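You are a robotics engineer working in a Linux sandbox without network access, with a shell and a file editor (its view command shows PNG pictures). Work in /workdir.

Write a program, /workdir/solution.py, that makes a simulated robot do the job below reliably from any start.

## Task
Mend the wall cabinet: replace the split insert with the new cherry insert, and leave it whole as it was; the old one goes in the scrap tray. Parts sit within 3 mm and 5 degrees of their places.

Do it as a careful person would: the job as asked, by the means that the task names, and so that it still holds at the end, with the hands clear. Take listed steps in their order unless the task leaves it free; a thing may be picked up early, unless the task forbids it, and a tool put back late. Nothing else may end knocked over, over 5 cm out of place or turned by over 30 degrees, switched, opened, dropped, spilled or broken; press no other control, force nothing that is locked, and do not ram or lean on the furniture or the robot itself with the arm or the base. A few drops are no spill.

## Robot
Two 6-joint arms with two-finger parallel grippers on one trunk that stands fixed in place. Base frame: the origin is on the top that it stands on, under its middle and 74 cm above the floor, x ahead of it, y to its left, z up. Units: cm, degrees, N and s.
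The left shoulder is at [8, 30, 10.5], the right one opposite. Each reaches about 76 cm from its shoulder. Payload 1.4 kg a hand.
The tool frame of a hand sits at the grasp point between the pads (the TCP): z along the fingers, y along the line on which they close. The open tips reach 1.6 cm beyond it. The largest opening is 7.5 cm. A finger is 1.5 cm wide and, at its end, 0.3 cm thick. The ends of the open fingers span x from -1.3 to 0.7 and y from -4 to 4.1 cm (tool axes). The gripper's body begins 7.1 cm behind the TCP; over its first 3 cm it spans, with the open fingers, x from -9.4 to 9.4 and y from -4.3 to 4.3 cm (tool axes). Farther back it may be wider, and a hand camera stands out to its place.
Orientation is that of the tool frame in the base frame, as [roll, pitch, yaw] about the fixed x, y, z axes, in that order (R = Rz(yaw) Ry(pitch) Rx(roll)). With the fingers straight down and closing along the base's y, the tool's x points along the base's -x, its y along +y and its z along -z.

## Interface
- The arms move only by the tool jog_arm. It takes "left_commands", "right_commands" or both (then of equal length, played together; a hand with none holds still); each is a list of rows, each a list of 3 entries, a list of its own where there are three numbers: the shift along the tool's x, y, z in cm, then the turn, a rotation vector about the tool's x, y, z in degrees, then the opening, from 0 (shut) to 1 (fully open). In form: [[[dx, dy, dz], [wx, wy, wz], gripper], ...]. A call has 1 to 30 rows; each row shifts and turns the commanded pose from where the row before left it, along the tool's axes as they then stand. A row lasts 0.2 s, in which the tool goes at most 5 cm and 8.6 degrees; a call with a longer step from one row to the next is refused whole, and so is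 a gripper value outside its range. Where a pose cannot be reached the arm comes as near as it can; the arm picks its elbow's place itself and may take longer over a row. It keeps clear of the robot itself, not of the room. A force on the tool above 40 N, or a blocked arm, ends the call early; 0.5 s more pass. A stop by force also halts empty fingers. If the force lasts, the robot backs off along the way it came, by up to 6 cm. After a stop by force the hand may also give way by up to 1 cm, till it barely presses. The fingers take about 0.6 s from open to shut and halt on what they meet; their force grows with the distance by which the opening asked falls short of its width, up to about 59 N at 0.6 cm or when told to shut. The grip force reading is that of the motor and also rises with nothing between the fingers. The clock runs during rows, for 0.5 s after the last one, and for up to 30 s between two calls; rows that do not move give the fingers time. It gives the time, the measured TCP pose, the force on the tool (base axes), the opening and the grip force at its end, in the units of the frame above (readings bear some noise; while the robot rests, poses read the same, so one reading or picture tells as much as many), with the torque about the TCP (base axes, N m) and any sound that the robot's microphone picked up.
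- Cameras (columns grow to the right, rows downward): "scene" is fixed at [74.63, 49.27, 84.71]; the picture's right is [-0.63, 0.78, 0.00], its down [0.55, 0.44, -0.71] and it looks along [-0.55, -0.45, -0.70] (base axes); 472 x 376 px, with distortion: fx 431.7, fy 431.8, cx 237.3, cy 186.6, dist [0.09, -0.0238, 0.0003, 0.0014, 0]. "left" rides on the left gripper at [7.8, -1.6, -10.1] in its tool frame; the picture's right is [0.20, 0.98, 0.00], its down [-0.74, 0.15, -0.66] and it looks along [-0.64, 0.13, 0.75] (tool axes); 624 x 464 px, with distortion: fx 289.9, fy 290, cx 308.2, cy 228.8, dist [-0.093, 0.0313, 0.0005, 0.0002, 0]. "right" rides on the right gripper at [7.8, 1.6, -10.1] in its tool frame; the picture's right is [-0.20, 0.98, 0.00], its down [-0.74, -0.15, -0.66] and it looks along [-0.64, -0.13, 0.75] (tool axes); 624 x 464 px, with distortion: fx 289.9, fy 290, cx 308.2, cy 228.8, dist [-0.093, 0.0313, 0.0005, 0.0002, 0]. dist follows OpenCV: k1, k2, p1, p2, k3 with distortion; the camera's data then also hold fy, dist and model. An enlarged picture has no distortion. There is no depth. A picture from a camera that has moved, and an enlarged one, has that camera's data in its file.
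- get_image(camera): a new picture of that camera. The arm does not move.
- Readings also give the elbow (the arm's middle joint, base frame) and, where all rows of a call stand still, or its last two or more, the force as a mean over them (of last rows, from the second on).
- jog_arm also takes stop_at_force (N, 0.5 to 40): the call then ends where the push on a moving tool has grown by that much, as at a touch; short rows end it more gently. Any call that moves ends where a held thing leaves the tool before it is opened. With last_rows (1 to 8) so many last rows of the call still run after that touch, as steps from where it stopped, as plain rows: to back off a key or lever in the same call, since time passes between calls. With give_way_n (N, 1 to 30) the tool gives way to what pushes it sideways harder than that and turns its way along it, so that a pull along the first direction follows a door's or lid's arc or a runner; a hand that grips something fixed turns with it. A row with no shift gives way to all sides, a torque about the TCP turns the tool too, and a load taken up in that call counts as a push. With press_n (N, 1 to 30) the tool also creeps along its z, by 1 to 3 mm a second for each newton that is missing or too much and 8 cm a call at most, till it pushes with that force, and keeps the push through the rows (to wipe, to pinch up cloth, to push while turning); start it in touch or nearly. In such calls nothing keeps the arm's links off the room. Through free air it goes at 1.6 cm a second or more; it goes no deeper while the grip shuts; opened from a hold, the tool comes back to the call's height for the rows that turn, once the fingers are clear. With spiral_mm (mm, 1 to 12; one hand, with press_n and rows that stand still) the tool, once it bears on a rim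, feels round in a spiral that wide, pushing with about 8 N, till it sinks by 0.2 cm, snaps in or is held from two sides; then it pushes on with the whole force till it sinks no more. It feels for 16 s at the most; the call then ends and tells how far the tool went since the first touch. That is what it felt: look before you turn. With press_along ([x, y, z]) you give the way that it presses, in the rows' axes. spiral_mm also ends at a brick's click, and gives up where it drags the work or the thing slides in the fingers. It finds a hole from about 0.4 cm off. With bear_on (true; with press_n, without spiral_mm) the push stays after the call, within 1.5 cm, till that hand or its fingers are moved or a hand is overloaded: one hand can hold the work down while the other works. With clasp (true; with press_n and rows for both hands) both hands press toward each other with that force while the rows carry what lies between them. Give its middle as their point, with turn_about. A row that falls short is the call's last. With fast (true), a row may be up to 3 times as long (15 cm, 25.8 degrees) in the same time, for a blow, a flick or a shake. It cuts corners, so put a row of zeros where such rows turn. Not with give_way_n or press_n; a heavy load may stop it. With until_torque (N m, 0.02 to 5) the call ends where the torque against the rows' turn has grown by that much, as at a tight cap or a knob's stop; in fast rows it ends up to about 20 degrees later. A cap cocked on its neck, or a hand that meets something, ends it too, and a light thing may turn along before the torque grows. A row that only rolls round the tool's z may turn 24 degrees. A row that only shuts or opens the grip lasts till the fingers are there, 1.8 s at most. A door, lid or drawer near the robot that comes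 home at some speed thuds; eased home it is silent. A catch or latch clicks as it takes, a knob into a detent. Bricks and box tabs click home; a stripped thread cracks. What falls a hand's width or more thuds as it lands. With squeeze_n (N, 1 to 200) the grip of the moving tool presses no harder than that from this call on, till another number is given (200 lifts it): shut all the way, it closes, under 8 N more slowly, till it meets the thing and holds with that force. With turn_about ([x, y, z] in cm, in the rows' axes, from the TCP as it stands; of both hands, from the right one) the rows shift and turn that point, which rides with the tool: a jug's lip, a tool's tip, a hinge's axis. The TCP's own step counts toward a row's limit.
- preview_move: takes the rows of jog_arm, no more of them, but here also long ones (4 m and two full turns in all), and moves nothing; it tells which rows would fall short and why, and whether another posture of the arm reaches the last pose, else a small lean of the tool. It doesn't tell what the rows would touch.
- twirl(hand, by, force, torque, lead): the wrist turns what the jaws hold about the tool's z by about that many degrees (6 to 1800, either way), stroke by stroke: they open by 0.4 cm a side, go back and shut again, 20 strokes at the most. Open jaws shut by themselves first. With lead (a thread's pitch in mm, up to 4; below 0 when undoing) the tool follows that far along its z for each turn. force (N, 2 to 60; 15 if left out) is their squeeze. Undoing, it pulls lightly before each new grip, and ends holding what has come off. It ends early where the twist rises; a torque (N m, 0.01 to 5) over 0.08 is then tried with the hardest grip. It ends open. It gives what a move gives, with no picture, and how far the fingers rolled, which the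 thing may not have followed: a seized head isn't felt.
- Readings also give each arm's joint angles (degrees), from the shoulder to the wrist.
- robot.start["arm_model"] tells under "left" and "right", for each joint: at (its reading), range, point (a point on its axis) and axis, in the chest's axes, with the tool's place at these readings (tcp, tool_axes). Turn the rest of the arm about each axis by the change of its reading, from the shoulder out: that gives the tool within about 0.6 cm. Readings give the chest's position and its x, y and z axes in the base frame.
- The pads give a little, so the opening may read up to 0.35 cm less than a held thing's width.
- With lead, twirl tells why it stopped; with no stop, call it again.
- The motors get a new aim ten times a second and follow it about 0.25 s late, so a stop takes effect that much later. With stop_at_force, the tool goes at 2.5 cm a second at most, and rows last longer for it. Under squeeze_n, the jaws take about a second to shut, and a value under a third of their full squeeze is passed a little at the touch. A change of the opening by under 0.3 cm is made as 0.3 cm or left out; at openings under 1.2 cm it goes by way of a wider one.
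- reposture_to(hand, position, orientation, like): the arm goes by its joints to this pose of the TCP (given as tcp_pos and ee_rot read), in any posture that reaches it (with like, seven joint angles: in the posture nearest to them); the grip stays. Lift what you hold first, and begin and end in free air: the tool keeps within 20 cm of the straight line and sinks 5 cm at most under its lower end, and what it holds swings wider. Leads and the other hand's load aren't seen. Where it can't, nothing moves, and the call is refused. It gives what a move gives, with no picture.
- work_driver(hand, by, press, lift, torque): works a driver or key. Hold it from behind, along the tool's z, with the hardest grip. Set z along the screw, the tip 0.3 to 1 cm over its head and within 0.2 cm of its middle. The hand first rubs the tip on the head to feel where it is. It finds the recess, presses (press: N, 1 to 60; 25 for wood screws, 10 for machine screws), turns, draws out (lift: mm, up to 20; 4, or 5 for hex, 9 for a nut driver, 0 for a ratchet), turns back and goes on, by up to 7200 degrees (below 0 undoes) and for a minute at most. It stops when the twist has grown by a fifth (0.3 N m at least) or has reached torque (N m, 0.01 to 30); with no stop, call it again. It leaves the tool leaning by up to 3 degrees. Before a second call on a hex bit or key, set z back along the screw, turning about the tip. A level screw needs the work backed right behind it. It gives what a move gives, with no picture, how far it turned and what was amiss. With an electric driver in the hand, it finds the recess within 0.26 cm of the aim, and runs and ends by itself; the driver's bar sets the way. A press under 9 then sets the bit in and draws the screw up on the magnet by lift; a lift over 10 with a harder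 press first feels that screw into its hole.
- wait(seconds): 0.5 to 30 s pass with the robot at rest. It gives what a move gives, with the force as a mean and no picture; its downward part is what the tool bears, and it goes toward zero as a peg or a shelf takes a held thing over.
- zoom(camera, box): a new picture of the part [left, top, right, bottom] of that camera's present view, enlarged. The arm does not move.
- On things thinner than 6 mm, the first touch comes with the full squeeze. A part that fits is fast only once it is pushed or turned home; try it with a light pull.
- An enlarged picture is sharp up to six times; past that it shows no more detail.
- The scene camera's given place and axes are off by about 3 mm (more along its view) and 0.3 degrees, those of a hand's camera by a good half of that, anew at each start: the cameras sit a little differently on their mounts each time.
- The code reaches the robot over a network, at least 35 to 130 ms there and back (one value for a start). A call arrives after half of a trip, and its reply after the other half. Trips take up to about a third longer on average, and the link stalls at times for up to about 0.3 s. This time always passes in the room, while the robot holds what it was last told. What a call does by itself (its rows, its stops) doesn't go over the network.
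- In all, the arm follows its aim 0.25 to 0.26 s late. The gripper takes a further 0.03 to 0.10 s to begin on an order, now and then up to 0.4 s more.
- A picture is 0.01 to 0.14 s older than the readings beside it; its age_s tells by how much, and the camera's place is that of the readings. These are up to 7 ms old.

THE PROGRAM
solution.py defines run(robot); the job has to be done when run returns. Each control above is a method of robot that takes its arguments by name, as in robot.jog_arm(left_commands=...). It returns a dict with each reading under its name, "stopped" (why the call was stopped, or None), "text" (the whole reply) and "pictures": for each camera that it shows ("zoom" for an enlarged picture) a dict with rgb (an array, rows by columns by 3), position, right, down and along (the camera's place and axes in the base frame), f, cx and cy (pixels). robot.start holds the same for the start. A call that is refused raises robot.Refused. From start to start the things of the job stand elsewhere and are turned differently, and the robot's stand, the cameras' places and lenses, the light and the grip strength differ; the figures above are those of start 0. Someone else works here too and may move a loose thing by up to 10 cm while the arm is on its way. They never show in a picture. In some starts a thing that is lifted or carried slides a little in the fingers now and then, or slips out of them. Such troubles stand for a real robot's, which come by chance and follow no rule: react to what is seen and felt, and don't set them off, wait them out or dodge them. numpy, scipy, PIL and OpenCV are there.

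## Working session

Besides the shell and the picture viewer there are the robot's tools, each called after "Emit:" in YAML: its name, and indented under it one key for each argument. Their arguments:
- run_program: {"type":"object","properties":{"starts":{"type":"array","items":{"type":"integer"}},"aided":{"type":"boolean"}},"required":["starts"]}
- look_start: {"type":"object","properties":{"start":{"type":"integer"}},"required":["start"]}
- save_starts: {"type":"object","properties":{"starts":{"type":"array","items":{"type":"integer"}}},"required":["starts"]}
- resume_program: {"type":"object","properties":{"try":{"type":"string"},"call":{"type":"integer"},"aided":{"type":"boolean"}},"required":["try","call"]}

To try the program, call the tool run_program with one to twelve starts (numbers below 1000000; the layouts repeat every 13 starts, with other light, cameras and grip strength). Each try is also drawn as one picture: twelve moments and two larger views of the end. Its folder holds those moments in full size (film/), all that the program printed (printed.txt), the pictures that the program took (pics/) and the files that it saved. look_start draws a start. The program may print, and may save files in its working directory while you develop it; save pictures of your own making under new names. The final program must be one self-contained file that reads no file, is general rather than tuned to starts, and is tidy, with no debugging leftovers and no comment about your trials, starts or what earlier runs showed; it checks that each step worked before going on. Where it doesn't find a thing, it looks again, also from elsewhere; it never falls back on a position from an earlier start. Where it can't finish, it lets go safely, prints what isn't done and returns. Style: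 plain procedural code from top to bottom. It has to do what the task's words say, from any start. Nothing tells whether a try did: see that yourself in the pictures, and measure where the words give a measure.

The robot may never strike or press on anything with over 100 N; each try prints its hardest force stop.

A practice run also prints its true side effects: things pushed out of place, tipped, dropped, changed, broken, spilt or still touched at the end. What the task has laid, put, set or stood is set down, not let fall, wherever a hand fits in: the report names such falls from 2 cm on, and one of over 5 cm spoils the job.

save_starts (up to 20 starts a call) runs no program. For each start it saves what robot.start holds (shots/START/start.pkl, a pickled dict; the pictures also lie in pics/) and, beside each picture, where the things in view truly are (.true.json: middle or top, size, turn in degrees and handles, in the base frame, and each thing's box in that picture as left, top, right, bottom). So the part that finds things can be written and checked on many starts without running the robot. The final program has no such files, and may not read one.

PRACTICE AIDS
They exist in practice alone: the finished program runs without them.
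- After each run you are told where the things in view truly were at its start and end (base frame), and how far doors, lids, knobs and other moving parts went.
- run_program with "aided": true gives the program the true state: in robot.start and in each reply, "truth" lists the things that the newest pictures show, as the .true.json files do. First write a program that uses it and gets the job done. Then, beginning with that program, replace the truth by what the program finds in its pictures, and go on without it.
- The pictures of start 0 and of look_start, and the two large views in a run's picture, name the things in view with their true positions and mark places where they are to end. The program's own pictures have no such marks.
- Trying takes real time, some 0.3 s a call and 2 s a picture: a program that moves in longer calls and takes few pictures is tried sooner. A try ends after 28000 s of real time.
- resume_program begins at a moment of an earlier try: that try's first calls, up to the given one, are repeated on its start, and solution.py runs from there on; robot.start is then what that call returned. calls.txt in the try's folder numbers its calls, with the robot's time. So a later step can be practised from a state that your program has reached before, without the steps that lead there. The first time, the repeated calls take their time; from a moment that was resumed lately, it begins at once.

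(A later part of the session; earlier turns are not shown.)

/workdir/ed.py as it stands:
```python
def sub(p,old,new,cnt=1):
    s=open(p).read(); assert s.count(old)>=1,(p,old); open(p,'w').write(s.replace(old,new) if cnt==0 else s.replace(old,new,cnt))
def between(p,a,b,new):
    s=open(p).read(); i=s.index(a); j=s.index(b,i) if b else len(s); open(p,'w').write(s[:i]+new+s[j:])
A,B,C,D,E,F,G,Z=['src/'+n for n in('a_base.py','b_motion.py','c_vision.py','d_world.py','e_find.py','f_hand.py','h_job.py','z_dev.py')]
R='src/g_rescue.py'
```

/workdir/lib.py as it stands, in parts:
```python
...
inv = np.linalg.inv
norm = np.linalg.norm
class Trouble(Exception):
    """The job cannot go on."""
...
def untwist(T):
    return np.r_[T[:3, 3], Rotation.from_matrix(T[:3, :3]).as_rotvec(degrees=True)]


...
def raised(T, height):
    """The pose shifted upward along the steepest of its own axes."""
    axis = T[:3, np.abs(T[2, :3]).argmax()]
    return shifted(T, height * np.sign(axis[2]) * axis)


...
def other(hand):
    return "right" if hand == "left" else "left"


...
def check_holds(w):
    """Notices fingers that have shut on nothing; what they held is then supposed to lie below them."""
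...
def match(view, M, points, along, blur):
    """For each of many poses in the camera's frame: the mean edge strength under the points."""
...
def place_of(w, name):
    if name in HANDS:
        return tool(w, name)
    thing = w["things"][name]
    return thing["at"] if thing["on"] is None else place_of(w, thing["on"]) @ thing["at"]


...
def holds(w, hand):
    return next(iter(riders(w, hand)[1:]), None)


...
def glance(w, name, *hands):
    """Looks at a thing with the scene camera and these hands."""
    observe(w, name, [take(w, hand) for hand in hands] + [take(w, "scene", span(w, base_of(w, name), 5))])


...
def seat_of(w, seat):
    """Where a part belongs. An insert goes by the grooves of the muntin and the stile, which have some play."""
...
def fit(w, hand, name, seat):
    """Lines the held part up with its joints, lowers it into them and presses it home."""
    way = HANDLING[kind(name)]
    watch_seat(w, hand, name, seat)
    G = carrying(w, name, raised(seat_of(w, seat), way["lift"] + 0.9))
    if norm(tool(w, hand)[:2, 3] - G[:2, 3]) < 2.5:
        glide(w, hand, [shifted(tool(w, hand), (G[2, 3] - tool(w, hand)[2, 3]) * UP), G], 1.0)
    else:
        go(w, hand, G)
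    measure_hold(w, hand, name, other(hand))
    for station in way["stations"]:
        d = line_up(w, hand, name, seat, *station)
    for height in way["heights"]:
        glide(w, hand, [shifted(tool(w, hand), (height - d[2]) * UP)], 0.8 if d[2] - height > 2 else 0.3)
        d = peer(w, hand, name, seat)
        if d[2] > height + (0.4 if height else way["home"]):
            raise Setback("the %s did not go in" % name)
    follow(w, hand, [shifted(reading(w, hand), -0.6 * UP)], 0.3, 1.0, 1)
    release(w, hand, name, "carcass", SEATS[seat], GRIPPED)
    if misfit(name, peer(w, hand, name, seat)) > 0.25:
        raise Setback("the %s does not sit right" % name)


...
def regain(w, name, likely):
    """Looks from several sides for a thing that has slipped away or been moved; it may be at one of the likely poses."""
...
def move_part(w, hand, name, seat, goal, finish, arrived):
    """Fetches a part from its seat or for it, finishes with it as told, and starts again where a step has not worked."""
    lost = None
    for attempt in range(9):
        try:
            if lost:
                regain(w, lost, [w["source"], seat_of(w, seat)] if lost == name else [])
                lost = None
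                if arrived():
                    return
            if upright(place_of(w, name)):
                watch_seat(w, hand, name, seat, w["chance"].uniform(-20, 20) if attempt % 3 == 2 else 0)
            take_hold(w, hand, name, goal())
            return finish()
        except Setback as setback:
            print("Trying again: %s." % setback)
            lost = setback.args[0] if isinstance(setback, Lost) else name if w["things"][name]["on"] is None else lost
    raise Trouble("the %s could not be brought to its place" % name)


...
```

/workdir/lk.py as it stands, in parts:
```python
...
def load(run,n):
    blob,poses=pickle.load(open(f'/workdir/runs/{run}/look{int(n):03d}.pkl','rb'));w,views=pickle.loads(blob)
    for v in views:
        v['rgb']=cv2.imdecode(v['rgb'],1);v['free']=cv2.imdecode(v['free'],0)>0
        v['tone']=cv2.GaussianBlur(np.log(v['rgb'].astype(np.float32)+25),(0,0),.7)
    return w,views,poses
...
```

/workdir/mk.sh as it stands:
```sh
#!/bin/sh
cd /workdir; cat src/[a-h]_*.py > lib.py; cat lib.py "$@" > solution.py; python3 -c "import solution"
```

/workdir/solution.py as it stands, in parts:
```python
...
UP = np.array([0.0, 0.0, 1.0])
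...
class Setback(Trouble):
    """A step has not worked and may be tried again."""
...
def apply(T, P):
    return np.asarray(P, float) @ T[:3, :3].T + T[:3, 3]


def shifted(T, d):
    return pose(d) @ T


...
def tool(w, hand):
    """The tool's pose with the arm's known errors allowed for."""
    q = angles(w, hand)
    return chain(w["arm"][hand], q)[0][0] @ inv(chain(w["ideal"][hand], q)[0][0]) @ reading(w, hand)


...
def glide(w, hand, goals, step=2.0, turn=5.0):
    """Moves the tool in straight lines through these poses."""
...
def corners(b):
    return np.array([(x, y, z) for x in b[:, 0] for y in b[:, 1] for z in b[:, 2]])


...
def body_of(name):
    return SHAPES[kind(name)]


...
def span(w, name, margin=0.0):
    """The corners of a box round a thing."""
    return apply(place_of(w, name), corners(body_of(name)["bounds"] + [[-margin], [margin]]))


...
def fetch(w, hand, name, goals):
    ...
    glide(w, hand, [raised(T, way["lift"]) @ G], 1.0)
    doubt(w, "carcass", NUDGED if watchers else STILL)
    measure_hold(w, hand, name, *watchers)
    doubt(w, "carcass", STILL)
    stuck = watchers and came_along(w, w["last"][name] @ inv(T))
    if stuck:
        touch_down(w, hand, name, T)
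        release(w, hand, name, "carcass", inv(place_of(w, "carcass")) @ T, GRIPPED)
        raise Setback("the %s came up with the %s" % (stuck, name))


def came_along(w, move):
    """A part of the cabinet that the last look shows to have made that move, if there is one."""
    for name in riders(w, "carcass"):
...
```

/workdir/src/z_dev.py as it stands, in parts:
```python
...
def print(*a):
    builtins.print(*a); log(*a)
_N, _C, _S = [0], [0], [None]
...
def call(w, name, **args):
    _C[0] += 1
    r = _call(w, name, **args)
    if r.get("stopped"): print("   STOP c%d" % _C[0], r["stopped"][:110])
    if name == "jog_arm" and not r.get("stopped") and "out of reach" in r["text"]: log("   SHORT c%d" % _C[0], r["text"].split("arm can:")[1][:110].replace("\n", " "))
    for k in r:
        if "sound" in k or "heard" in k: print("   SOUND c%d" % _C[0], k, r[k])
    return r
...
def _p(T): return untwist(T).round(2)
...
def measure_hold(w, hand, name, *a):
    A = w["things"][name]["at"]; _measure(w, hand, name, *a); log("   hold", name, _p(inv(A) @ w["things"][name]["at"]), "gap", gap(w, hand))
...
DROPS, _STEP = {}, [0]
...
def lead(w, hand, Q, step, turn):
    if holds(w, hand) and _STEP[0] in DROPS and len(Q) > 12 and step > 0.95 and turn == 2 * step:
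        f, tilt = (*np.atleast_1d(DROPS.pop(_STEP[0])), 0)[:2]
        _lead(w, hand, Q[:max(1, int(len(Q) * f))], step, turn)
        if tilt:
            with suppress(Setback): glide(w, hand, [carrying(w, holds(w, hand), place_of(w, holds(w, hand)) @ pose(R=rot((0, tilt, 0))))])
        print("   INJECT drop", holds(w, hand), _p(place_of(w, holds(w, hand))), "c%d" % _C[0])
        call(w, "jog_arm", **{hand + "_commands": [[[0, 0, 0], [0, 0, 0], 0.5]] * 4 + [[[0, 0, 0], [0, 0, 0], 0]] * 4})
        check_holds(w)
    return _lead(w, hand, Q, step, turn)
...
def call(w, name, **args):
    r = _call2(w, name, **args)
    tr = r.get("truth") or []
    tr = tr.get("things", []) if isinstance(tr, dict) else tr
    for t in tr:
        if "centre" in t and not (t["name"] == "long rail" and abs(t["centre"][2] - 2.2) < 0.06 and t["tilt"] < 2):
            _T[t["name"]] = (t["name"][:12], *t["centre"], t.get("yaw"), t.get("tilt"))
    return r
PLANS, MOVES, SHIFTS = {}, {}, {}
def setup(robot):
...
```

```bash
cd /workdir && grep -h -A0 "SHIFT" runs/026*/log.txt | cut -c1-90; cat > t_creep.py <<'EOF'
import sys,pickle,glob,re,numpy as np,lib as S
for run in sys.argv[1:]:
    log=open(f'runs/{run}/log.txt').read().split('\n'); out=[]; prev=None; tag=''
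    for l in log:
        if l.startswith('== step'): out.append('|'+l.split()[2]+':')
        for key in ('pinch','release','SHIFT'):
            if l.strip().startswith(key): tag+=key[0]
        m=re.match(r' L(\d+)',l)
        if m:
            poses=pickle.load(open(f'runs/{run}/look{m[1]}.pkl','rb'))[1]
            T=S.inv(poses['scene'])@poses['carcass']
            if int(m[1])>8 and prev is not None:
                d=S.untwist(S.inv(prev)@T)
                if S.norm(d[:2])>0.07 or abs(d[5])>0.3: out.append('%s%d(%.2f,%.2f,%.1f)'%(tag,int(m[1]),d[0],d[1],d[5]))
            prev=T; tag=''
    print(run,' '.join(out))
EOF
python3 t_creep.py 026_start314 026_start315 026_start316 026_start317 025_start311 024_start306 023_start303
```

```text
   SHIFT tray [21.42 35.23  0.   -0.   -0.   89.95] -5 7 20
--
   SHIFT board [ 13.94 -55.18  -0.07  -0.28  -0.17 -89.52] 6 -5 15
--
   SHIFT board [ 16.04 -49.89  -0.    -0.     0.   -89.96] -5 -6 -15
--
   SHIFT carcass [18.47 -3.3   0.    0.01 -0.   -9.01] 3 -6 10
--
   SHIFT carcass [17.25 -2.07 -0.   -0.    0.   -4.15] 2 7 -10
--
   SHIFT board [ 19.04 -50.97   0.04  -0.04  -0.06 -89.74] 7 4 20
--
   SHIFT tray [26.6  41.27 -0.   -0.   -0.   90.15] 5 8 -25
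--
   SHIFT carcass [17.28  0.19 -0.   -0.    0.01 12.  ] 3 5 8
026_start314 |0: |1: p10(0.01,-0.16,-0.0) |2: |3: |4: |5: |6: |7: |end:
026_start315 |0: |1: 9(-0.07,0.05,0.0) p10(0.03,-0.13,-0.0) |2: p14(0.06,-0.06,-0.0) 16(-0.08,0.02,0.0) |3: 20(0.00,0.11,-0.4) |4: S24(3.90,-5.48,10.0) 26(0.10,-0.12,0.4) 27(-2.72,6.31,-8.7) |5: |6: |7: |end:
026_start316 |0: |1: p11(0.00,-0.23,-0.1) |2: |3: |4: |5: |6: |7: |end:
026_start317 |0: |1: 9(-0.08,0.01,0.0) p11(0.00,-0.15,0.0) |2: |3: |4: |5: S35(3.98,4.26,8.0) 37(-0.08,-0.03,0.2) 38(0.06,0.04,-0.1) 39(-4.49,-3.69,-8.2) |6: |7: |end:
025_start311 |0: |1: p11(0.02,-0.10,-0.1) |2: |3: 19(0.06,0.15,-0.0) |4: 22(0.08,0.02,0.4) 24(0.03,0.05,0.4) |5: 59(-0.07,0.34,-0.6) 60(-0.26,0.24,-0.3) 61(-0.24,0.29,-0.5) |6: |7: |end:
024_start306 |0: |1: p10(0.03,-0.39,-0.2) |2: |3: |4: 26(0.07,-0.04,0.3) 29(0.08,-0.01,0.1) |5: |6: |7: |end:
023_start303 |0: |1: |2: |3: |4: |5: |6: |7: |end:
```

```bash
cd /workdir && grep -A22 "pinch ('right', 'rail', 'gap', 1.18, 'c454')" runs/025_start311/log.txt | grep "peer\|hold\|release" | sed 's/  */ /g' | cut -c1-90; echo; grep -B12 "caught" runs/026_start317/log.txt | grep -v plan_grip | sed 's/array//g; s/  */ /g' | cut -c1-170; python3 -c "
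from PIL import Image
im=Image.open('runs/025_start311/film.png'); print(im.size); w,h=im.size; im.crop((0,int(h*0.52),w,h)).resize((1500,int(1500*h*0.48/w))).save('v/m.png')"
```

```text
 hold rail [ 0. -0. -0.04 -0.12 -0.03 -0.2 ] gap 1.18
 hold rail [-0.05 -0.15 0.01 -0.27 0.72 0.02] gap 1.18
 peer [-0.05 0.36 3.5 1.91 0.13 -0.11]
 peer [-0.11 0.35 2.45 2.26 0.41 0.15]
 peer [ 0.04 0. 2.63 2.45 -0.02 0.02]
 peer [-0.04 -0.06 2.51 2.48 0.16 -0.03]
 peer [ 0.06 -0.05 1.71 0.81 -0.29 -0.01]
 peer [ 0.08 -0.05 1.2 -0.41 -0.42 -0.05]
 peer [ 0.02 -0.01 1.01 -0.7 0.08 0.14]
 peer [-0.04 -0.01 1.24 -0.19 0.31 -0.04]

 L040 t556 c246 0.0s L2417/0.78(0.1,0.4) R734/0.64(0.1,0.1) S1187/0.83 | car1792/0.76 boa165/0.88 rai498/0.83 rin207/0.75 rac532/0.74 tra63/0.25 nin168/0.77
 peer [0.1 0.41 3.7 3.09 0.3 0.17]
 L041 t560 c252 0.1s L2380/0.79(0.1,0.2) R683/0.68(0.1,0.1) S1201/0.82 | car1737/0.77 boa165/0.88 rai509/0.88 rin189/0.76 rac525/0.74 tra58/0.33 nin167/0.76
 peer [ 0.08 0.04 3.43 2.32 0.17 -0.62]
 L042 t566 c258 0.1s L2327/0.81(0.0,0.2) R668/0.70(0.0,0.1) S1166/0.82 | car1707/0.77 boa167/0.88 rai502/0.87 rin167/0.79 rac525/0.74 tra61/0.61 nin156/0.77
 peer [-0.01 0.28 2.52 2.06 -0.19 -0.12]
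 L043 t570 c264 0.1s L2320/0.81(0.0,0.2) R663/0.68(0.1,0.1) S1169/0.82 | car1715/0.77 boa165/0.88 rai499/0.87 rin164/0.74 rac525/0.74 tra61/0.63 nin155/0.77
 peer [-0.11 0.18 2.39 2.03 -0.29 0.2 ]
 L044 t575 c270 0.1s L2319/0.80(0.0,0.1) R673/0.68(0.1,0.2) S1158/0.82 | car1726/0.77 boa167/0.88 rai499/0.86 rin151/0.79 rac525/0.74 tra61/0.62 nin155/0.76
 peer [-0.03 -0.06 2.41 2.22 0.14 0.12]
 L045 t580 c276 0.1s L2398/0.81(0.0,0.1) R668/0.69(0.1,0.2) S1135/0.82 | car1720/0.78 boa167/0.88 rai589/0.85 rin154/0.80 rac525/0.74 tra61/0.64 nin141/0.77
 peer [ 0.04 -0.06 2.08 1.51 -0.18 -0.02]
Trying again: the rail has caught on the way in.
(1280, 1000)
```

View /workdir/v/m.png

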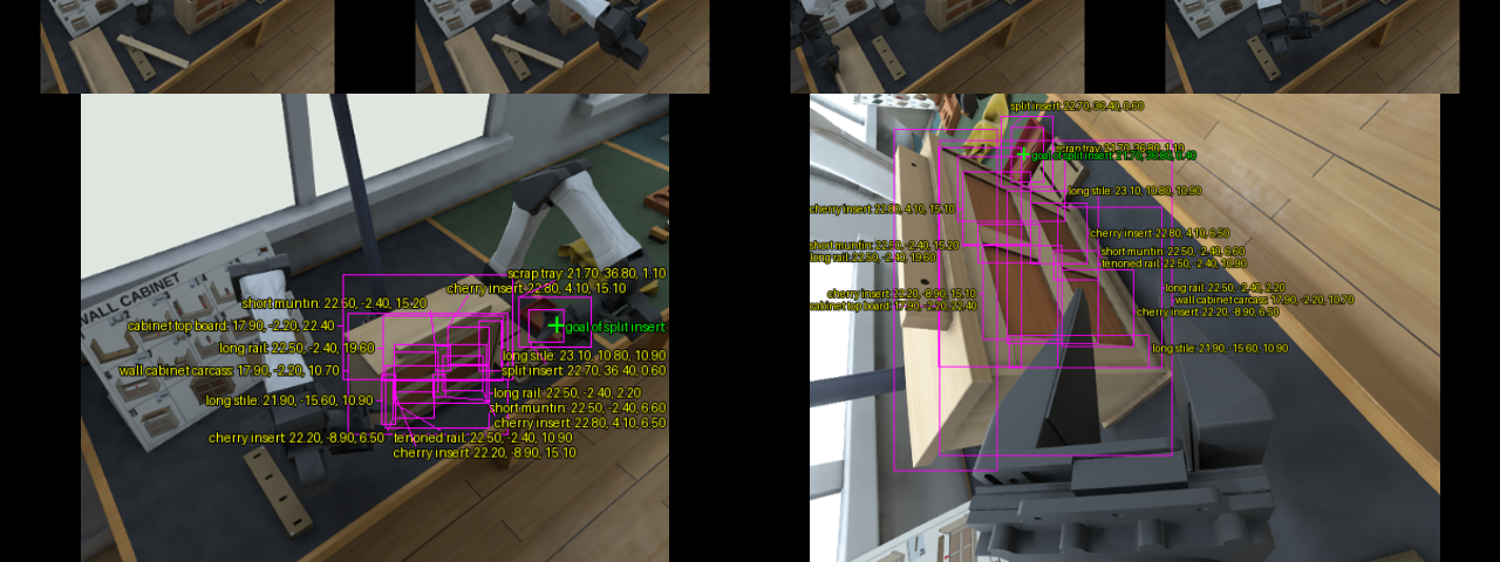

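```bash
cd /workdir && cat > /tmp/e.py <<'EOF'
from ed import *
sub(F, '''    measure_hold(w, hand, name, other(hand))
    for station''', '''    glance(w, "carcass", other(hand))
    measure_hold(w, hand, name, other(hand))
    for station''')
sub(R, '''                regain(w, lost, [w["source"], seat_of(w, seat)] if lost == name else [])''',
 '''                regain(w, lost, [w["source"], seat_of(w, seat), raised(seat_of(w, seat), 1.1)] if lost == name else [])''')
sub(Z, '''    if holds(w, hand) and _STEP[0] in DROPS and len(Q)''', '''    if holds(w, hand) and _STEP[0] in DROPS and not isinstance(DROPS[_STEP[0]], list) and len(Q)''')
sub(Z, '''PLANS, MOVES''', '''def _hook(fn, tag):
    f = globals()[fn]
    def g(w, hand, name, *a):
        r = f(w, hand, name, *a); d = DROPS.get(_STEP[0])
        if isinstance(d, list) and d[0] == tag and holds(w, hand):
            d[1] -= 1
            if d[1] == 0:
                DROPS.pop(_STEP[0])
                if len(d) > 2: raise Trouble("injected")
                print("   INJECT drop", name, _p(place_of(w, name)), "c%d" % _C[0])
                call(w, "jog_arm", **{hand + "_commands": [[[0, 0, 0], [0, 0, 0], 0.35]] * 4})
                call(w, "jog_arm", **{hand + "_commands": [[[0, 0, 0], [0, 0, 0], 0]] * 4})
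                check_holds(w); print("   (caught it again)")
        return r
    globals()[fn] = g
_hook("measure_hold", "hold"); _hook("peer", "peer")
PLANS, MOVES''')
EOF
python3 /tmp/e.py; cat > /tmp/o.py <<'EOF'
PLANS = {318: {1: ["hold", 1], 2: ["hold", 1], 4: ["hold", 1], 6: ["hold", 2, "stop"]}, 319: {4: ["peer", 1], 5: ["peer", 1], 6: ["peer", 1]},
         320: {1: ["hold", 2], 5: ["hold", 2], 6: ["hold", 2]}, 321: {2: ["hold", 2], 3: ["hold", 1], 4: ["hold", 2], 5: ["hold", 1, "stop"]}}
EOF
./mk.sh src/z_dev.py /tmp/o.py && echo built
```

```text
built
```

Emit:
run_program:
  starts: [318,319,320,321]
  aided: true

```text
start 318: the program ran to its end; ended at 760 s after 368 calls; force stops 0; side effects: none; picture: runs/027_start318/film.png
truly, at the start (base frame, cm): wall cabinet carcass middle [17.8, -7.3, 10.7], turned 104.0 degrees; long rail middle [22.3, -6.2, 2.2], turned 104.0 degrees; long rail middle [22.3, -6.2, 19.6], turned 104.0 degrees; tenoned rail middle [22.3, -6.2, 10.9], turned 104.0 degrees; long stile middle [25.6, -18.9, 10.9], turned -76.0 degrees; short muntin middle [22.3, -6.2, 6.6], turned 104.0 degrees; long stile middle [19.0, 6.6, 10.9], turned 104.0 degrees; short muntin middle [22.3, -6.2, 15.2], turned 104.0 degrees; cherry insert middle [23.9, -12.5, 6.5], turned 104.0 degrees; cherry insert middle [20.6, 0.2, 6.5], turned 104.0 degrees; cherry insert middle [23.9, -12.5, 15.1], turned 104.0 degrees; cherry insert middle [29.0, 22.2, 3.7], turned 90.0 degrees; cabinet top board middle [17.8, -7.3, 22.4], turned 104.0 degrees; split insert middle [20.6, 0.2, 15.1], turned 104.0 degrees; scrap tray top [21.7, 36.5, 0.4], turned 90.0 degrees; scrap tray middle [21.7, 36.5, 1.1], turned 90.0 degrees
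truly, at the end (base frame, cm): wall cabinet carcass middle [17.8, -7.3, 10.7], turned 104.0 degrees; long rail middle [22.3, -6.2, 2.2], turned 104.0 degrees; long rail middle [22.3, -6.1, 19.6], turned 104.0 degrees; tenoned rail middle [22.3, -6.2, 10.9], turned 104.0 degrees; long stile middle [25.6, -19.0, 10.9], turned -76.0 degrees; short muntin middle [22.3, -6.2, 6.6], turned 104.0 degrees; long stile middle [19.1, 6.6, 10.9], turned 104.0 degrees; short muntin middle [22.3, -6.2, 15.2], turned 105.0 degrees; cherry insert middle [23.9, -12.5, 6.5], turned 104.0 degrees; cherry insert middle [20.7, 0.2, 6.5], turned 104.0 degrees; cherry insert middle [23.9, -12.5, 15.1], turned 104.0 degrees; cherry insert middle [20.7, 0.2, 15.1], turned 104.0 degrees; cabinet top board middle [16.7, -55.0, 1.9], turned 0.0 degrees; split insert middle [22.7, 36.5, 0.6], turned 173.0 degrees; scrap tray top [21.7, 36.8, 0.4], turned 90.0 degrees; scrap tray middle [21.7, 36.8, 1.1], turned 90.0 degrees
   INJECT drop board [17.23 -7.6  24.45 -0.74 -0.79 14.1 ] c50
Trying again: the board is not where it was.
   INJECT drop rail [21.63 -6.38 22.57 -0.05  0.71 14.27] c108
   (caught it again)
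   INJECT drop new insert [28.61 22.34  3.64 -0.05  0.15 -0.17] c175
Trying again: the new insert is not where it was.
FAILED put back the top board Trouble('injected')

start 319: the program ran to its end; ended at 647 s after 307 calls; force stops 0; side effects: none; picture: runs/027_start319/film.png
truly, at the start (base frame, cm): wall cabinet carcass middle [16.4, 2.3, 10.7], turned 73.0 degrees; long rail middle [20.8, 1.0, 2.2], turned 73.0 degrees; long rail middle [20.8, 1.0, 19.6], turned 73.0 degrees; tenoned rail middle [20.8, 1.0, 10.9], turned 73.0 degrees; long stile middle [16.9, -11.7, 10.9], turned -107.0 degrees; short muntin middle [20.8, 1.0, 6.6], turned 73.0 degrees; long stile middle [24.6, 13.6, 10.9], turned 73.0 degrees; short muntin middle [20.8, 1.0, 15.2], turned 73.0 degrees; cherry insert middle [18.8, -5.3, 6.5], turned 73.0 degrees; cherry insert middle [22.7, 7.2, 6.5], turned 73.0 degrees; cherry insert middle [18.8, -5.3, 15.1], turned 73.0 degrees; cherry insert middle [34.0, 27.2, 3.7], turned 90.0 degrees; cabinet top board middle [16.4, 2.3, 22.4], turned 73.0 degrees; split insert middle [22.7, 7.2, 15.1], turned 73.0 degrees; scrap tray top [26.7, 41.5, 0.4], turned 90.0 degrees; scrap tray middle [26.7, 41.5, 1.1], turned 90.0 degrees
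truly, at the end (base frame, cm): wall cabinet carcass middle [16.3, 2.1, 10.7], turned 73.0 degrees; long rail middle [20.7, 0.7, 2.2], turned 73.0 degrees; long rail middle [20.7, 0.7, 19.6], turned 73.0 degrees; tenoned rail middle [20.7, 0.7, 10.9], turned 73.0 degrees; long stile middle [16.8, -11.9, 10.9], turned -107.0 degrees; short muntin middle [20.7, 0.7, 6.6], turned 73.0 degrees; long stile middle [24.6, 13.3, 10.9], turned 72.0 degrees; short muntin middle [20.7, 0.7, 15.2], turned 74.0 degrees; cherry insert middle [18.8, -5.5, 6.5], turned 73.0 degrees; cherry insert middle [22.7, 6.9, 6.5], turned 73.0 degrees; cherry insert middle [18.8, -5.6, 15.1], turned 73.0 degrees; cherry insert middle [22.6, 6.9, 15.1], turned 73.0 degrees; cabinet top board middle [16.4, 2.0, 22.4], turned 73.0 degrees; split insert middle [26.7, 40.6, 0.6], turned -180.0 degrees; scrap tray top [26.7, 41.5, 0.4], turned 90.0 degrees; scrap tray middle [26.7, 41.5, 1.1], turned 90.0 degrees
   INJECT drop new insert [ 22.52   6.84  19.63   0.09   0.47 -17.28] c157
Trying again: the new insert is not where it was.
Trying again: the left arm cannot reach that far.
   INJECT drop rail [ 20.91   1.04  21.32   1.69  -0.43 -17.12] c197
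   (caught it again)
   INJECT drop board [ 16.41   2.16  21.86  -0.29  -0.11 -17.39] c293
Trying again: the board is not where it was.
DONE

start 320: the program ran to its end; ended at 778 s after 303 calls; force stops 0; side effects: none; picture: runs/027_start320/film.png
truly, at the start (base frame, cm): wall cabinet carcass middle [17.7, -0.5, 10.7], turned 67.0 degrees; long rail middle [21.9, -2.3, 2.2], turned 67.0 degrees; long rail middle [21.9, -2.3, 19.6], turned 67.0 degrees; tenoned rail middle [21.9, -2.3, 10.9], turned 67.0 degrees; long stile middle [16.6, -14.4, 10.9], turned -113.0 degrees; short muntin middle [21.9, -2.3, 6.6], turned 67.0 degrees; long stile middle [27.1, 9.8, 10.9], turned 67.0 degrees; short muntin middle [21.9, -2.3, 15.2], turned 67.0 degrees; cherry insert middle [19.3, -8.3, 6.5], turned 67.0 degrees; cherry insert middle [24.5, 3.7, 6.5], turned 67.0 degrees; cherry insert middle [19.3, -8.3, 15.1], turned 67.0 degrees; cherry insert middle [34.0, 27.2, 3.7], turned 90.0 degrees; cabinet top board middle [17.7, -0.5, 22.4], turned 67.0 degrees; split insert middle [24.5, 3.7, 15.1], turned 67.0 degrees; scrap tray top [26.7, 41.5, 0.4], turned 90.0 degrees; scrap tray middle [26.7, 41.5, 1.1], turned 90.0 degrees
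truly, at the end (base frame, cm): wall cabinet carcass middle [17.5, -1.0, 10.7], turned 66.0 degrees; long rail middle [21.7, -2.9, 2.2], turned 66.0 degrees; long rail middle [24.1, -4.3, 1.3], turned 67.0 degrees; tenoned rail middle [21.7, -2.9, 10.9], turned 66.0 degrees; long stile middle [16.3, -15.0, 10.9], turned -114.0 degrees; short muntin middle [21.8, -2.9, 6.6], turned 66.0 degrees; long stile middle [27.1, 9.1, 10.9], turned 66.0 degrees; short muntin middle [21.7, -2.9, 15.2], turned 66.0 degrees; cherry insert middle [19.1, -8.9, 6.5], turned 66.0 degrees; cherry insert middle [24.4, 3.0, 6.5], turned 66.0 degrees; cherry insert middle [19.1, -8.9, 15.1], turned 66.0 degrees; cherry insert middle [24.4, 3.0, 15.1], turned 66.0 degrees; shelf unit middle [19.7, 5.3, 5.8], turned 66.0 degrees; cabinet top board middle [20.6, -49.5, 1.9], turned 10.0 degrees; split insert middle [26.6, 41.0, 0.6], turned 180.0 degrees; scrap tray top [26.7, 42.0, 0.4], turned 90.0 degrees
   INJECT drop board [ 21.2  -49.93   3.88   0.94   0.08 -79.87] c52
Trying again: the board is not where it was.
   INJECT drop rail [ 21.66  -3.46  23.31  -0.43  -0.01 -24.03] c263
   SOUND c264 heard thud
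Trying again: the rail is not where it was.
Trying again: the left hand finds no grip on the rail.
Trying again: the left hand finds no grip on the rail.
Trying again: the left hand finds no grip on the rail.
Trying again: the left hand finds no grip on the rail.
Trying again: the left hand finds no grip on the rail.
Trying again: the left hand finds no grip on the rail.
Trying again: the left hand finds no grip on the rail.
Trying again: the left hand finds no grip on the rail.
FAILED put back the top rail Trouble('the rail could not be brought to its place')

start 321: the program ran to its end; ended at 542 s after 180 calls; force stops 0; side effects: none; picture: runs/027_start321/film.png
truly, at the start (base frame, cm): wall cabinet carcass middle [17.5, -2.2, 10.7], turned 107.0 degrees; long rail middle [21.9, -0.8, 2.2], turned 107.0 degrees; long rail middle [21.9, -0.8, 19.6], turned 107.0 degrees; tenoned rail middle [21.9, -0.8, 10.9], turned 107.0 degrees; long stile middle [25.7, -13.5, 10.9], turned -73.0 degrees; short muntin middle [21.9, -0.8, 6.6], turned 107.0 degrees; long stile middle [18.0, 11.8, 10.9], turned 107.0 degrees; short muntin middle [21.9, -0.8, 15.2], turned 107.0 degrees; cherry insert middle [23.8, -7.1, 6.5], turned 107.0 degrees; cherry insert middle [19.9, 5.4, 6.5], turned 107.0 degrees; cherry insert middle [23.8, -7.1, 15.1], turned 107.0 degrees; cherry insert middle [34.0, 27.2, 3.7], turned 90.0 degrees; cabinet top board middle [17.5, -2.2, 22.4], turned 107.0 degrees; split insert middle [19.9, 5.4, 15.1], turned 107.0 degrees; scrap tray top [26.7, 41.5, 0.4], turned 90.0 degrees; scrap tray middle [26.7, 41.5, 1.1], turned 90.0 degrees
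truly, at the end (base frame, cm): wall cabinet carcass middle [19.4, -2.0, 10.7], turned 116.0 degrees; long rail middle [23.5, -0.1, 2.2], turned 116.0 degrees; long rail middle [19.6, -46.9, 2.7], turned 0.0 degrees; tenoned rail middle [23.4, 0.0, 10.9], turned 115.0 degrees; long stile middle [29.2, -12.0, 10.9], turned -62.0 degrees; short muntin middle [23.5, -0.1, 6.6], turned 115.0 degrees; long stile middle [17.8, 11.9, 10.9], turned 114.0 degrees; short muntin middle [23.4, -0.1, 15.2], turned 113.0 degrees; cherry insert middle [26.3, -6.0, 6.5], turned 116.0 degrees; cherry insert middle [20.7, 5.8, 6.5], turned 116.0 degrees; cherry insert middle [26.2, -6.0, 15.1], turned 116.0 degrees; cherry insert middle [19.3, 4.8, 12.0], turned 60.0 degrees; shelf unit middle [15.9, 3.8, 5.8], turned 116.0 degrees; cabinet top board middle [19.1, -48.2, 1.9], turned 0.0 degrees; split insert middle [26.6, 40.5, 0.6], turned 180.0 degrees; scrap tray top [26.7, 41.5, 0.4], turned 90.0 degrees
   INJECT drop rail [ 19.5  -46.69   5.1   -0.01  -0.15 -89.51] c80
Trying again: the rail is not where it was.
   INJECT drop left insert [20.19  5.68 20.48 -0.3   0.49 16.66] c108
   (caught it again)
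   INJECT drop new insert [19.81  5.79 21.38 -0.02  0.6  15.96] c154
Trying again: the new insert is not where it was.
FAILED fit the new insert Trouble('the new insert was not found again')
```

```bash
cd /workdir && python3 t_creep.py 027_start321 027_start320; grep -A22 "INJECT drop left" runs/027_start321/log.txt | grep -v "plan_grip\|groove" | sed 's/array//g; s/  */ /g' | cut -c1-170; echo ...; grep -A14 "INJECT drop new" runs/027_start321/log.txt | sed 's/array//g; s/  */ /g' | cut -c1-170
```

```text
027_start321 |0: |1: |2: |3: p18(0.08,0.03,-0.1) |4: 22(0.02,0.08,-0.0) p23(-0.02,-0.02,-0.4) 24(1.71,-0.53,9.1) |end:
027_start320 |0: |1: p10(0.15,-0.34,-0.7) 11(0.02,-0.18,-0.2) |2: |3: |4: |5: |end:
 INJECT drop left insert [20.19 5.68 20.48 -0.3 0.49 16.66] c108
 (caught it again)
 tray_stand [ 3.7 0. 0.5 -54.13 -0. 171.67]
 L019 t302 c115 0.0s L556/0.65(0.5,0.4) S870/0.73 | lin196/0.79 rac635/0.69 tra388/0.60 nin206/0.81
 hold left insert [ 0.07 0.3 -2.42 -0.32 -0.17 -0.27] gap 0.34
 L020 t302 c117 0.0s L553/0.70(0.0,0.1) S744/0.81 | lin173/0.86 rac566/0.75 tra344/0.71 nin212/0.80
 tray_stand [ 3.7 -0. 0.5 -54.13 -0. 171.67]
 L021 t329 c127 0.0s L965/0.80(0.1,0.3) S755/0.82 | car64/0.26 lin88/0.97 rac939/0.82 tra479/0.82 nin148/0.84
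 crack_depths ('left insert', ([0.99, 1.01]))
== step 4 call 127 t 328.6 MB 290
 L022 t351 c134 0.0s L876/0.58(0.1,0.1) S746/0.68 | car695/0.41 lin60/0.98 rac373/0.83 tra285/0.87 nin111/0.75
 pinch ('left', 'new insert', 'gap', 0.34, 'c139')
 L023 t362 c144 0.0s L1057/0.55(0.1,0.3) S482/0.73 | car541/0.41 lin57/0.98 rac447/0.81 tra234/0.73 nin107/0.74
 hold new insert [ 0.11 0. -0.03 -0.15 0.56 0.02] gap 0.34
 SWEEP L502 c151 carcass truth [('wall cabinet', 19.4, -2.0, 10.7, 116.0, 0)]
 sweep [[19.2, -1.9, -0.0, 26.0, 1.0]]
 L024 t377 c151 0.0s R1216/0.76(0.1,0.0) S1816/0.83 | car1309/0.76 boa89/0.79 rai34/0.93 lin22/0.93 rin80/0.94 rac615/0.84 tra191/0.71 nin196/0.88
 seek ('carcass', True, ([19.12, -1.87, -0. , 0. , 0.01, 25.48]))
 L025 t377 c154 0.0s L539/0.77(0.0,0.2) R1218/0.75(0.1,0.1) S1061/0.85 | car1291/0.79 boa110/0.73 rai80/0.74 rin87/0.95 rac343/0.77 tra84/0.71 nin293/0.83
 hold new insert [ 0.08 0.05 0.02 0.27 0.36 -0.22] gap 0.34
 INJECT drop new insert [19.81 5.79 21.38 -0.02 0.6 15.96] c154
...
 INJECT drop new insert [19.81 5.79 21.38 -0.02 0.6 15.96] c154
Trying again: the new insert is not where it was.
 SWEEP L503 c163 new insert truth [('cherry inser', 19.3, 4.8, 12.0, 60.0, 78), ('split insert', 26.6, 40.5, 0.6, 180.0, 90)]
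 sweep [[14.0, 7.7, 0.2, 23.6, 0.0], [14.5, 6.9, 0.2, 28.0, 0.0], [14.4, 7.5, 1.5, 27.1, 0.0], [15.2, 5.5, 0.2, 29.5, 0.0], [12.6, 13.2, 0.2, -64.6, 0.0]]
 seek ('new insert', False, ([19.8 , 5.73, 0. , 0. , 0. , 15.97]))
 SWEEP L504 c169 new insert truth [('cherry inser', 19.3, 4.8, 12.0, 60.0, 78), ('split insert', 26.6, 40.5, 0.6, 180.0, 90)]
 sweep [[13.7, 7.2, 20.7, 5.2, 0.0], [14.0, 7.7, 0.2, 23.6, 0.0], [16.5, 2.7, 0.2, 23.2, 0.0], [16.2, 3.6, 0.2, 28.7, 0.0], [14.3, 7.3, 0.2, 29.5, 0.0]]
 seek ('new insert', False, ([19.8 , 5.73, 0. , 0. , 0. , 15.97]))
 SWEEP L505 c173 new insert truth [('cherry inser', 19.3, 4.8, 12.0, 60.0, 78), ('split insert', 26.6, 40.5, 0.6, 180.0, 90)]
 sweep [[17.0, 26.6, 0.2, 1.7, 0.0], [14.0, 7.7, 0.2, 24.7, 0.0], [23.3, 20.3, 0.2, 90.7, 0.0], [12.5, 27.3, 1.5, -0.5, 0.0], [14.3, 7.5, 0.2, 29.5, 0.0]]
 seek ('new insert', False, ([19.8 , 5.73, 0. , 0. , 0. , 15.97]))
 SWEEP L506 c177 new insert truth [('cherry inser', 19.3, 4.8, 12.0, 60.0, 78), ('split insert', 26.6, 40.5, 0.6, 180.0, 90)]
 sweep [[-9.9, -23.3, 0.2, 88.0, 0.0], [-8.7, -22.7, 1.5, 88.0, 0.0], [16.9, 27.4, 0.2, -1.0, 0.0], [14.0, 7.7, 0.2, 24.1, 0.0], [22.6, 26.9, 1.5, -0.9, 0.0]]
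 seek ('new insert', False, ([19.8 , 5.73, 0. , 0. , 0. , 15.97]))
FAILED fit the new insert Trouble('the new insert was not found again')
```

```bash
cd /workdir && cat > /tmp/e.py <<'EOF'
from ed import *
sub(F, '''        raise Setback("the %s came up with the %s" % (stuck, name))
''', '''        raise Setback("the %s came up with the %s" % (stuck, name))
    sag = (span(w, name) - apply(raised(T, way["lift"]), corners(body_of(name)["bounds"])))[:, 2].min()
    if sag < -0.5:
        glide(w, hand, [shifted(tool(w, hand), -sag * UP)], 1.0)
''')
EOF
python3 /tmp/e.py; ./mk.sh; awk 'length>120 {print FILENAME": "FNR": "length}' src/[a-h]_*.py | wc -l; awk 'length>120 {print substr(FILENAME,5,1) FNR ":" $0}' src/[a-h]_*.py; cat > unused.py <<'EOF'
import ast,re,sys
src=open(sys.argv[1]).read(); t=ast.parse(src)
loads={}
for n in ast.walk(t):
    if isinstance(n,ast.Name) and isinstance(n.ctx,ast.Load): loads[n.id]=loads.get(n.id,0)+1
for n in t.body:
    names=[n.name] if isinstance(n,(ast.FunctionDef,ast.ClassDef)) else [x.id for tt in n.targets for x in ast.walk(tt) if isinstance(x,ast.Name)] if isinstance(n,ast.Assign) else [a.asname or a.name for a in n.names] if isinstance(n,(ast.Import,ast.ImportFrom)) else []
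    for x in names:
        if x not in loads: print('global unused',x)
for f in ast.walk(t):
    if isinstance(f,ast.FunctionDef):
        l={n.id for n in ast.walk(f) if isinstance(n,ast.Name) and isinstance(n.ctx,ast.Load)}
        s={n.id for n in ast.walk(f) if isinstance(n,ast.Name) and isinstance(n.ctx,ast.Store)}|{a.arg for a in f.args.args}
        u=[x for x in s-l if x!='_']
        if u: print(f.name,u)
print(sorted(set(re.findall(r'w\["(\w+)"\]',src))))
EOF
python3 unused.py solution.py
```

```text
21
a154:            rows += [(-0.3, y * (g + 0.2), 0.7, 1.0), (-0.8, y * (g + 0.5), -1.6, 1.5), (-1.4, y * (g + 0.9), -4.4, 2.1)]
a174:    return np.min([ends, 3 * (out - 5), 72 - np.abs(Q[:, 4] - 90), 67 - np.abs(Q[:, 2] - 89), 4 * (apart - 5.8)], axis=0)
b279:        cost = 8 * (1 - (P[..., 2] > 3) * np.minimum(room[row, col] / 25, 1)).mean(1) + 2 * np.abs(np.log(far / distance))
c37:    return {"boxes": boxes, "bounds": bounds, "hull": hull, "points": rows[:, :3], "along": rows[:, 3:6], "out": rows[:, 6:9], "convex": rows[:, 9] > 0}
c96:    return (col >= 0) & (col < cols) & (row >= 0) & (row < rows) & view["free"][row.clip(0, rows - 1), col.clip(0, cols - 1)]
d142:                shown = [(inv(poses[name]) @ poses[n], bodies[n], visible(view, poses[view["camera"]], poses[n], bodies[n], solids))
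d159:        return search(score, 1.3 * spread if np.ndim(spread) == 1 else 1.7 * spread, blurs, int(np.clip(12 * pixels ** 2, 500, 12000)))
d168:    cameras = [c for c in spreads if any(view["camera"] == c for view in views) and (c in HANDS or spreads[c][0, 0] > 0.01)]
d171:    order = ["carcass"][sure(things["carcass"]):] + early + loose + [camera for camera in cameras if camera not in early]
e32:    P, D, out = (np.vstack([(body[key] @ T[:3, :3].T + (key == "points") * T[:3, 3])[body["convex"]] for T, body in parts])
e243:    """The rail's groove belongs below. Where the last look shows it on top, notes the rail the other way up and tells so."""
f206:    """The best pose in which to stand an insert, gripped at G, aslant at a wall of the tray, and its pose once it lies."""
f209:    feet = np.array([place_of(w, "tray") @ flat((abs(yaw) / 10 - 3.7) * side, y, yaw, 0.5) for side, _, _, y, yaw, _ in ways])
f210:    stands = feet @ [pose((0, 0, abs(roll) / 10), rot((0, side * (90 - slope), 0)) @ rot((roll, 0, 0)) @ rot((0, 0, turn)))
f280:    """Posts the other hand, unless it is there already, where it sees this seat's joints and leaves room for the work."""
f301:        details = [(watcher, box(2.6, 6.6, -2 * side, -16 * side, 17, 23)), (watcher, box(-2, 6, 10 * side, 16 * side, 17, 23))]
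g14:    """Looks from several sides for a thing that has slipped away or been moved; it may be at one of the likely poses."""
g72:            ease += [clearance(w, taker, postures, alone), apart(A, a, B[:, b > 3], b[b > 3]), apart(A[:, a > 3], a[a > 3], B, b)]
g75:        Q, k = np.r_[Q[best], np.repeat(Q[best], 40, 0) + spread * rng.normal(size=(1600, 6))], np.r_[k[best], np.repeat(k[best], 40)]
g134:    """Fetches a part from its seat or for it, finishes with it as told, and starts again where a step has not worked."""
h22:    move_part(w, hand, "rail", "rail", lambda: place_of(w, "board") @ spot, lambda: park(w, hand, "rail", "board", spot),
global unused run
['aim', 'arm', 'balls', 'bare', 'c', 'camera', 'chance', 'errors', 'f', 'fit', 'fitter', 'free', 'grip', 'ideal', 'last', 'lens', 'mount', 'now', 'porter', 'post', 'robot', 'scene', 'sightings', 'source', 'split', 'things', 'tone', 'unseen', 'views', 'wide']
```

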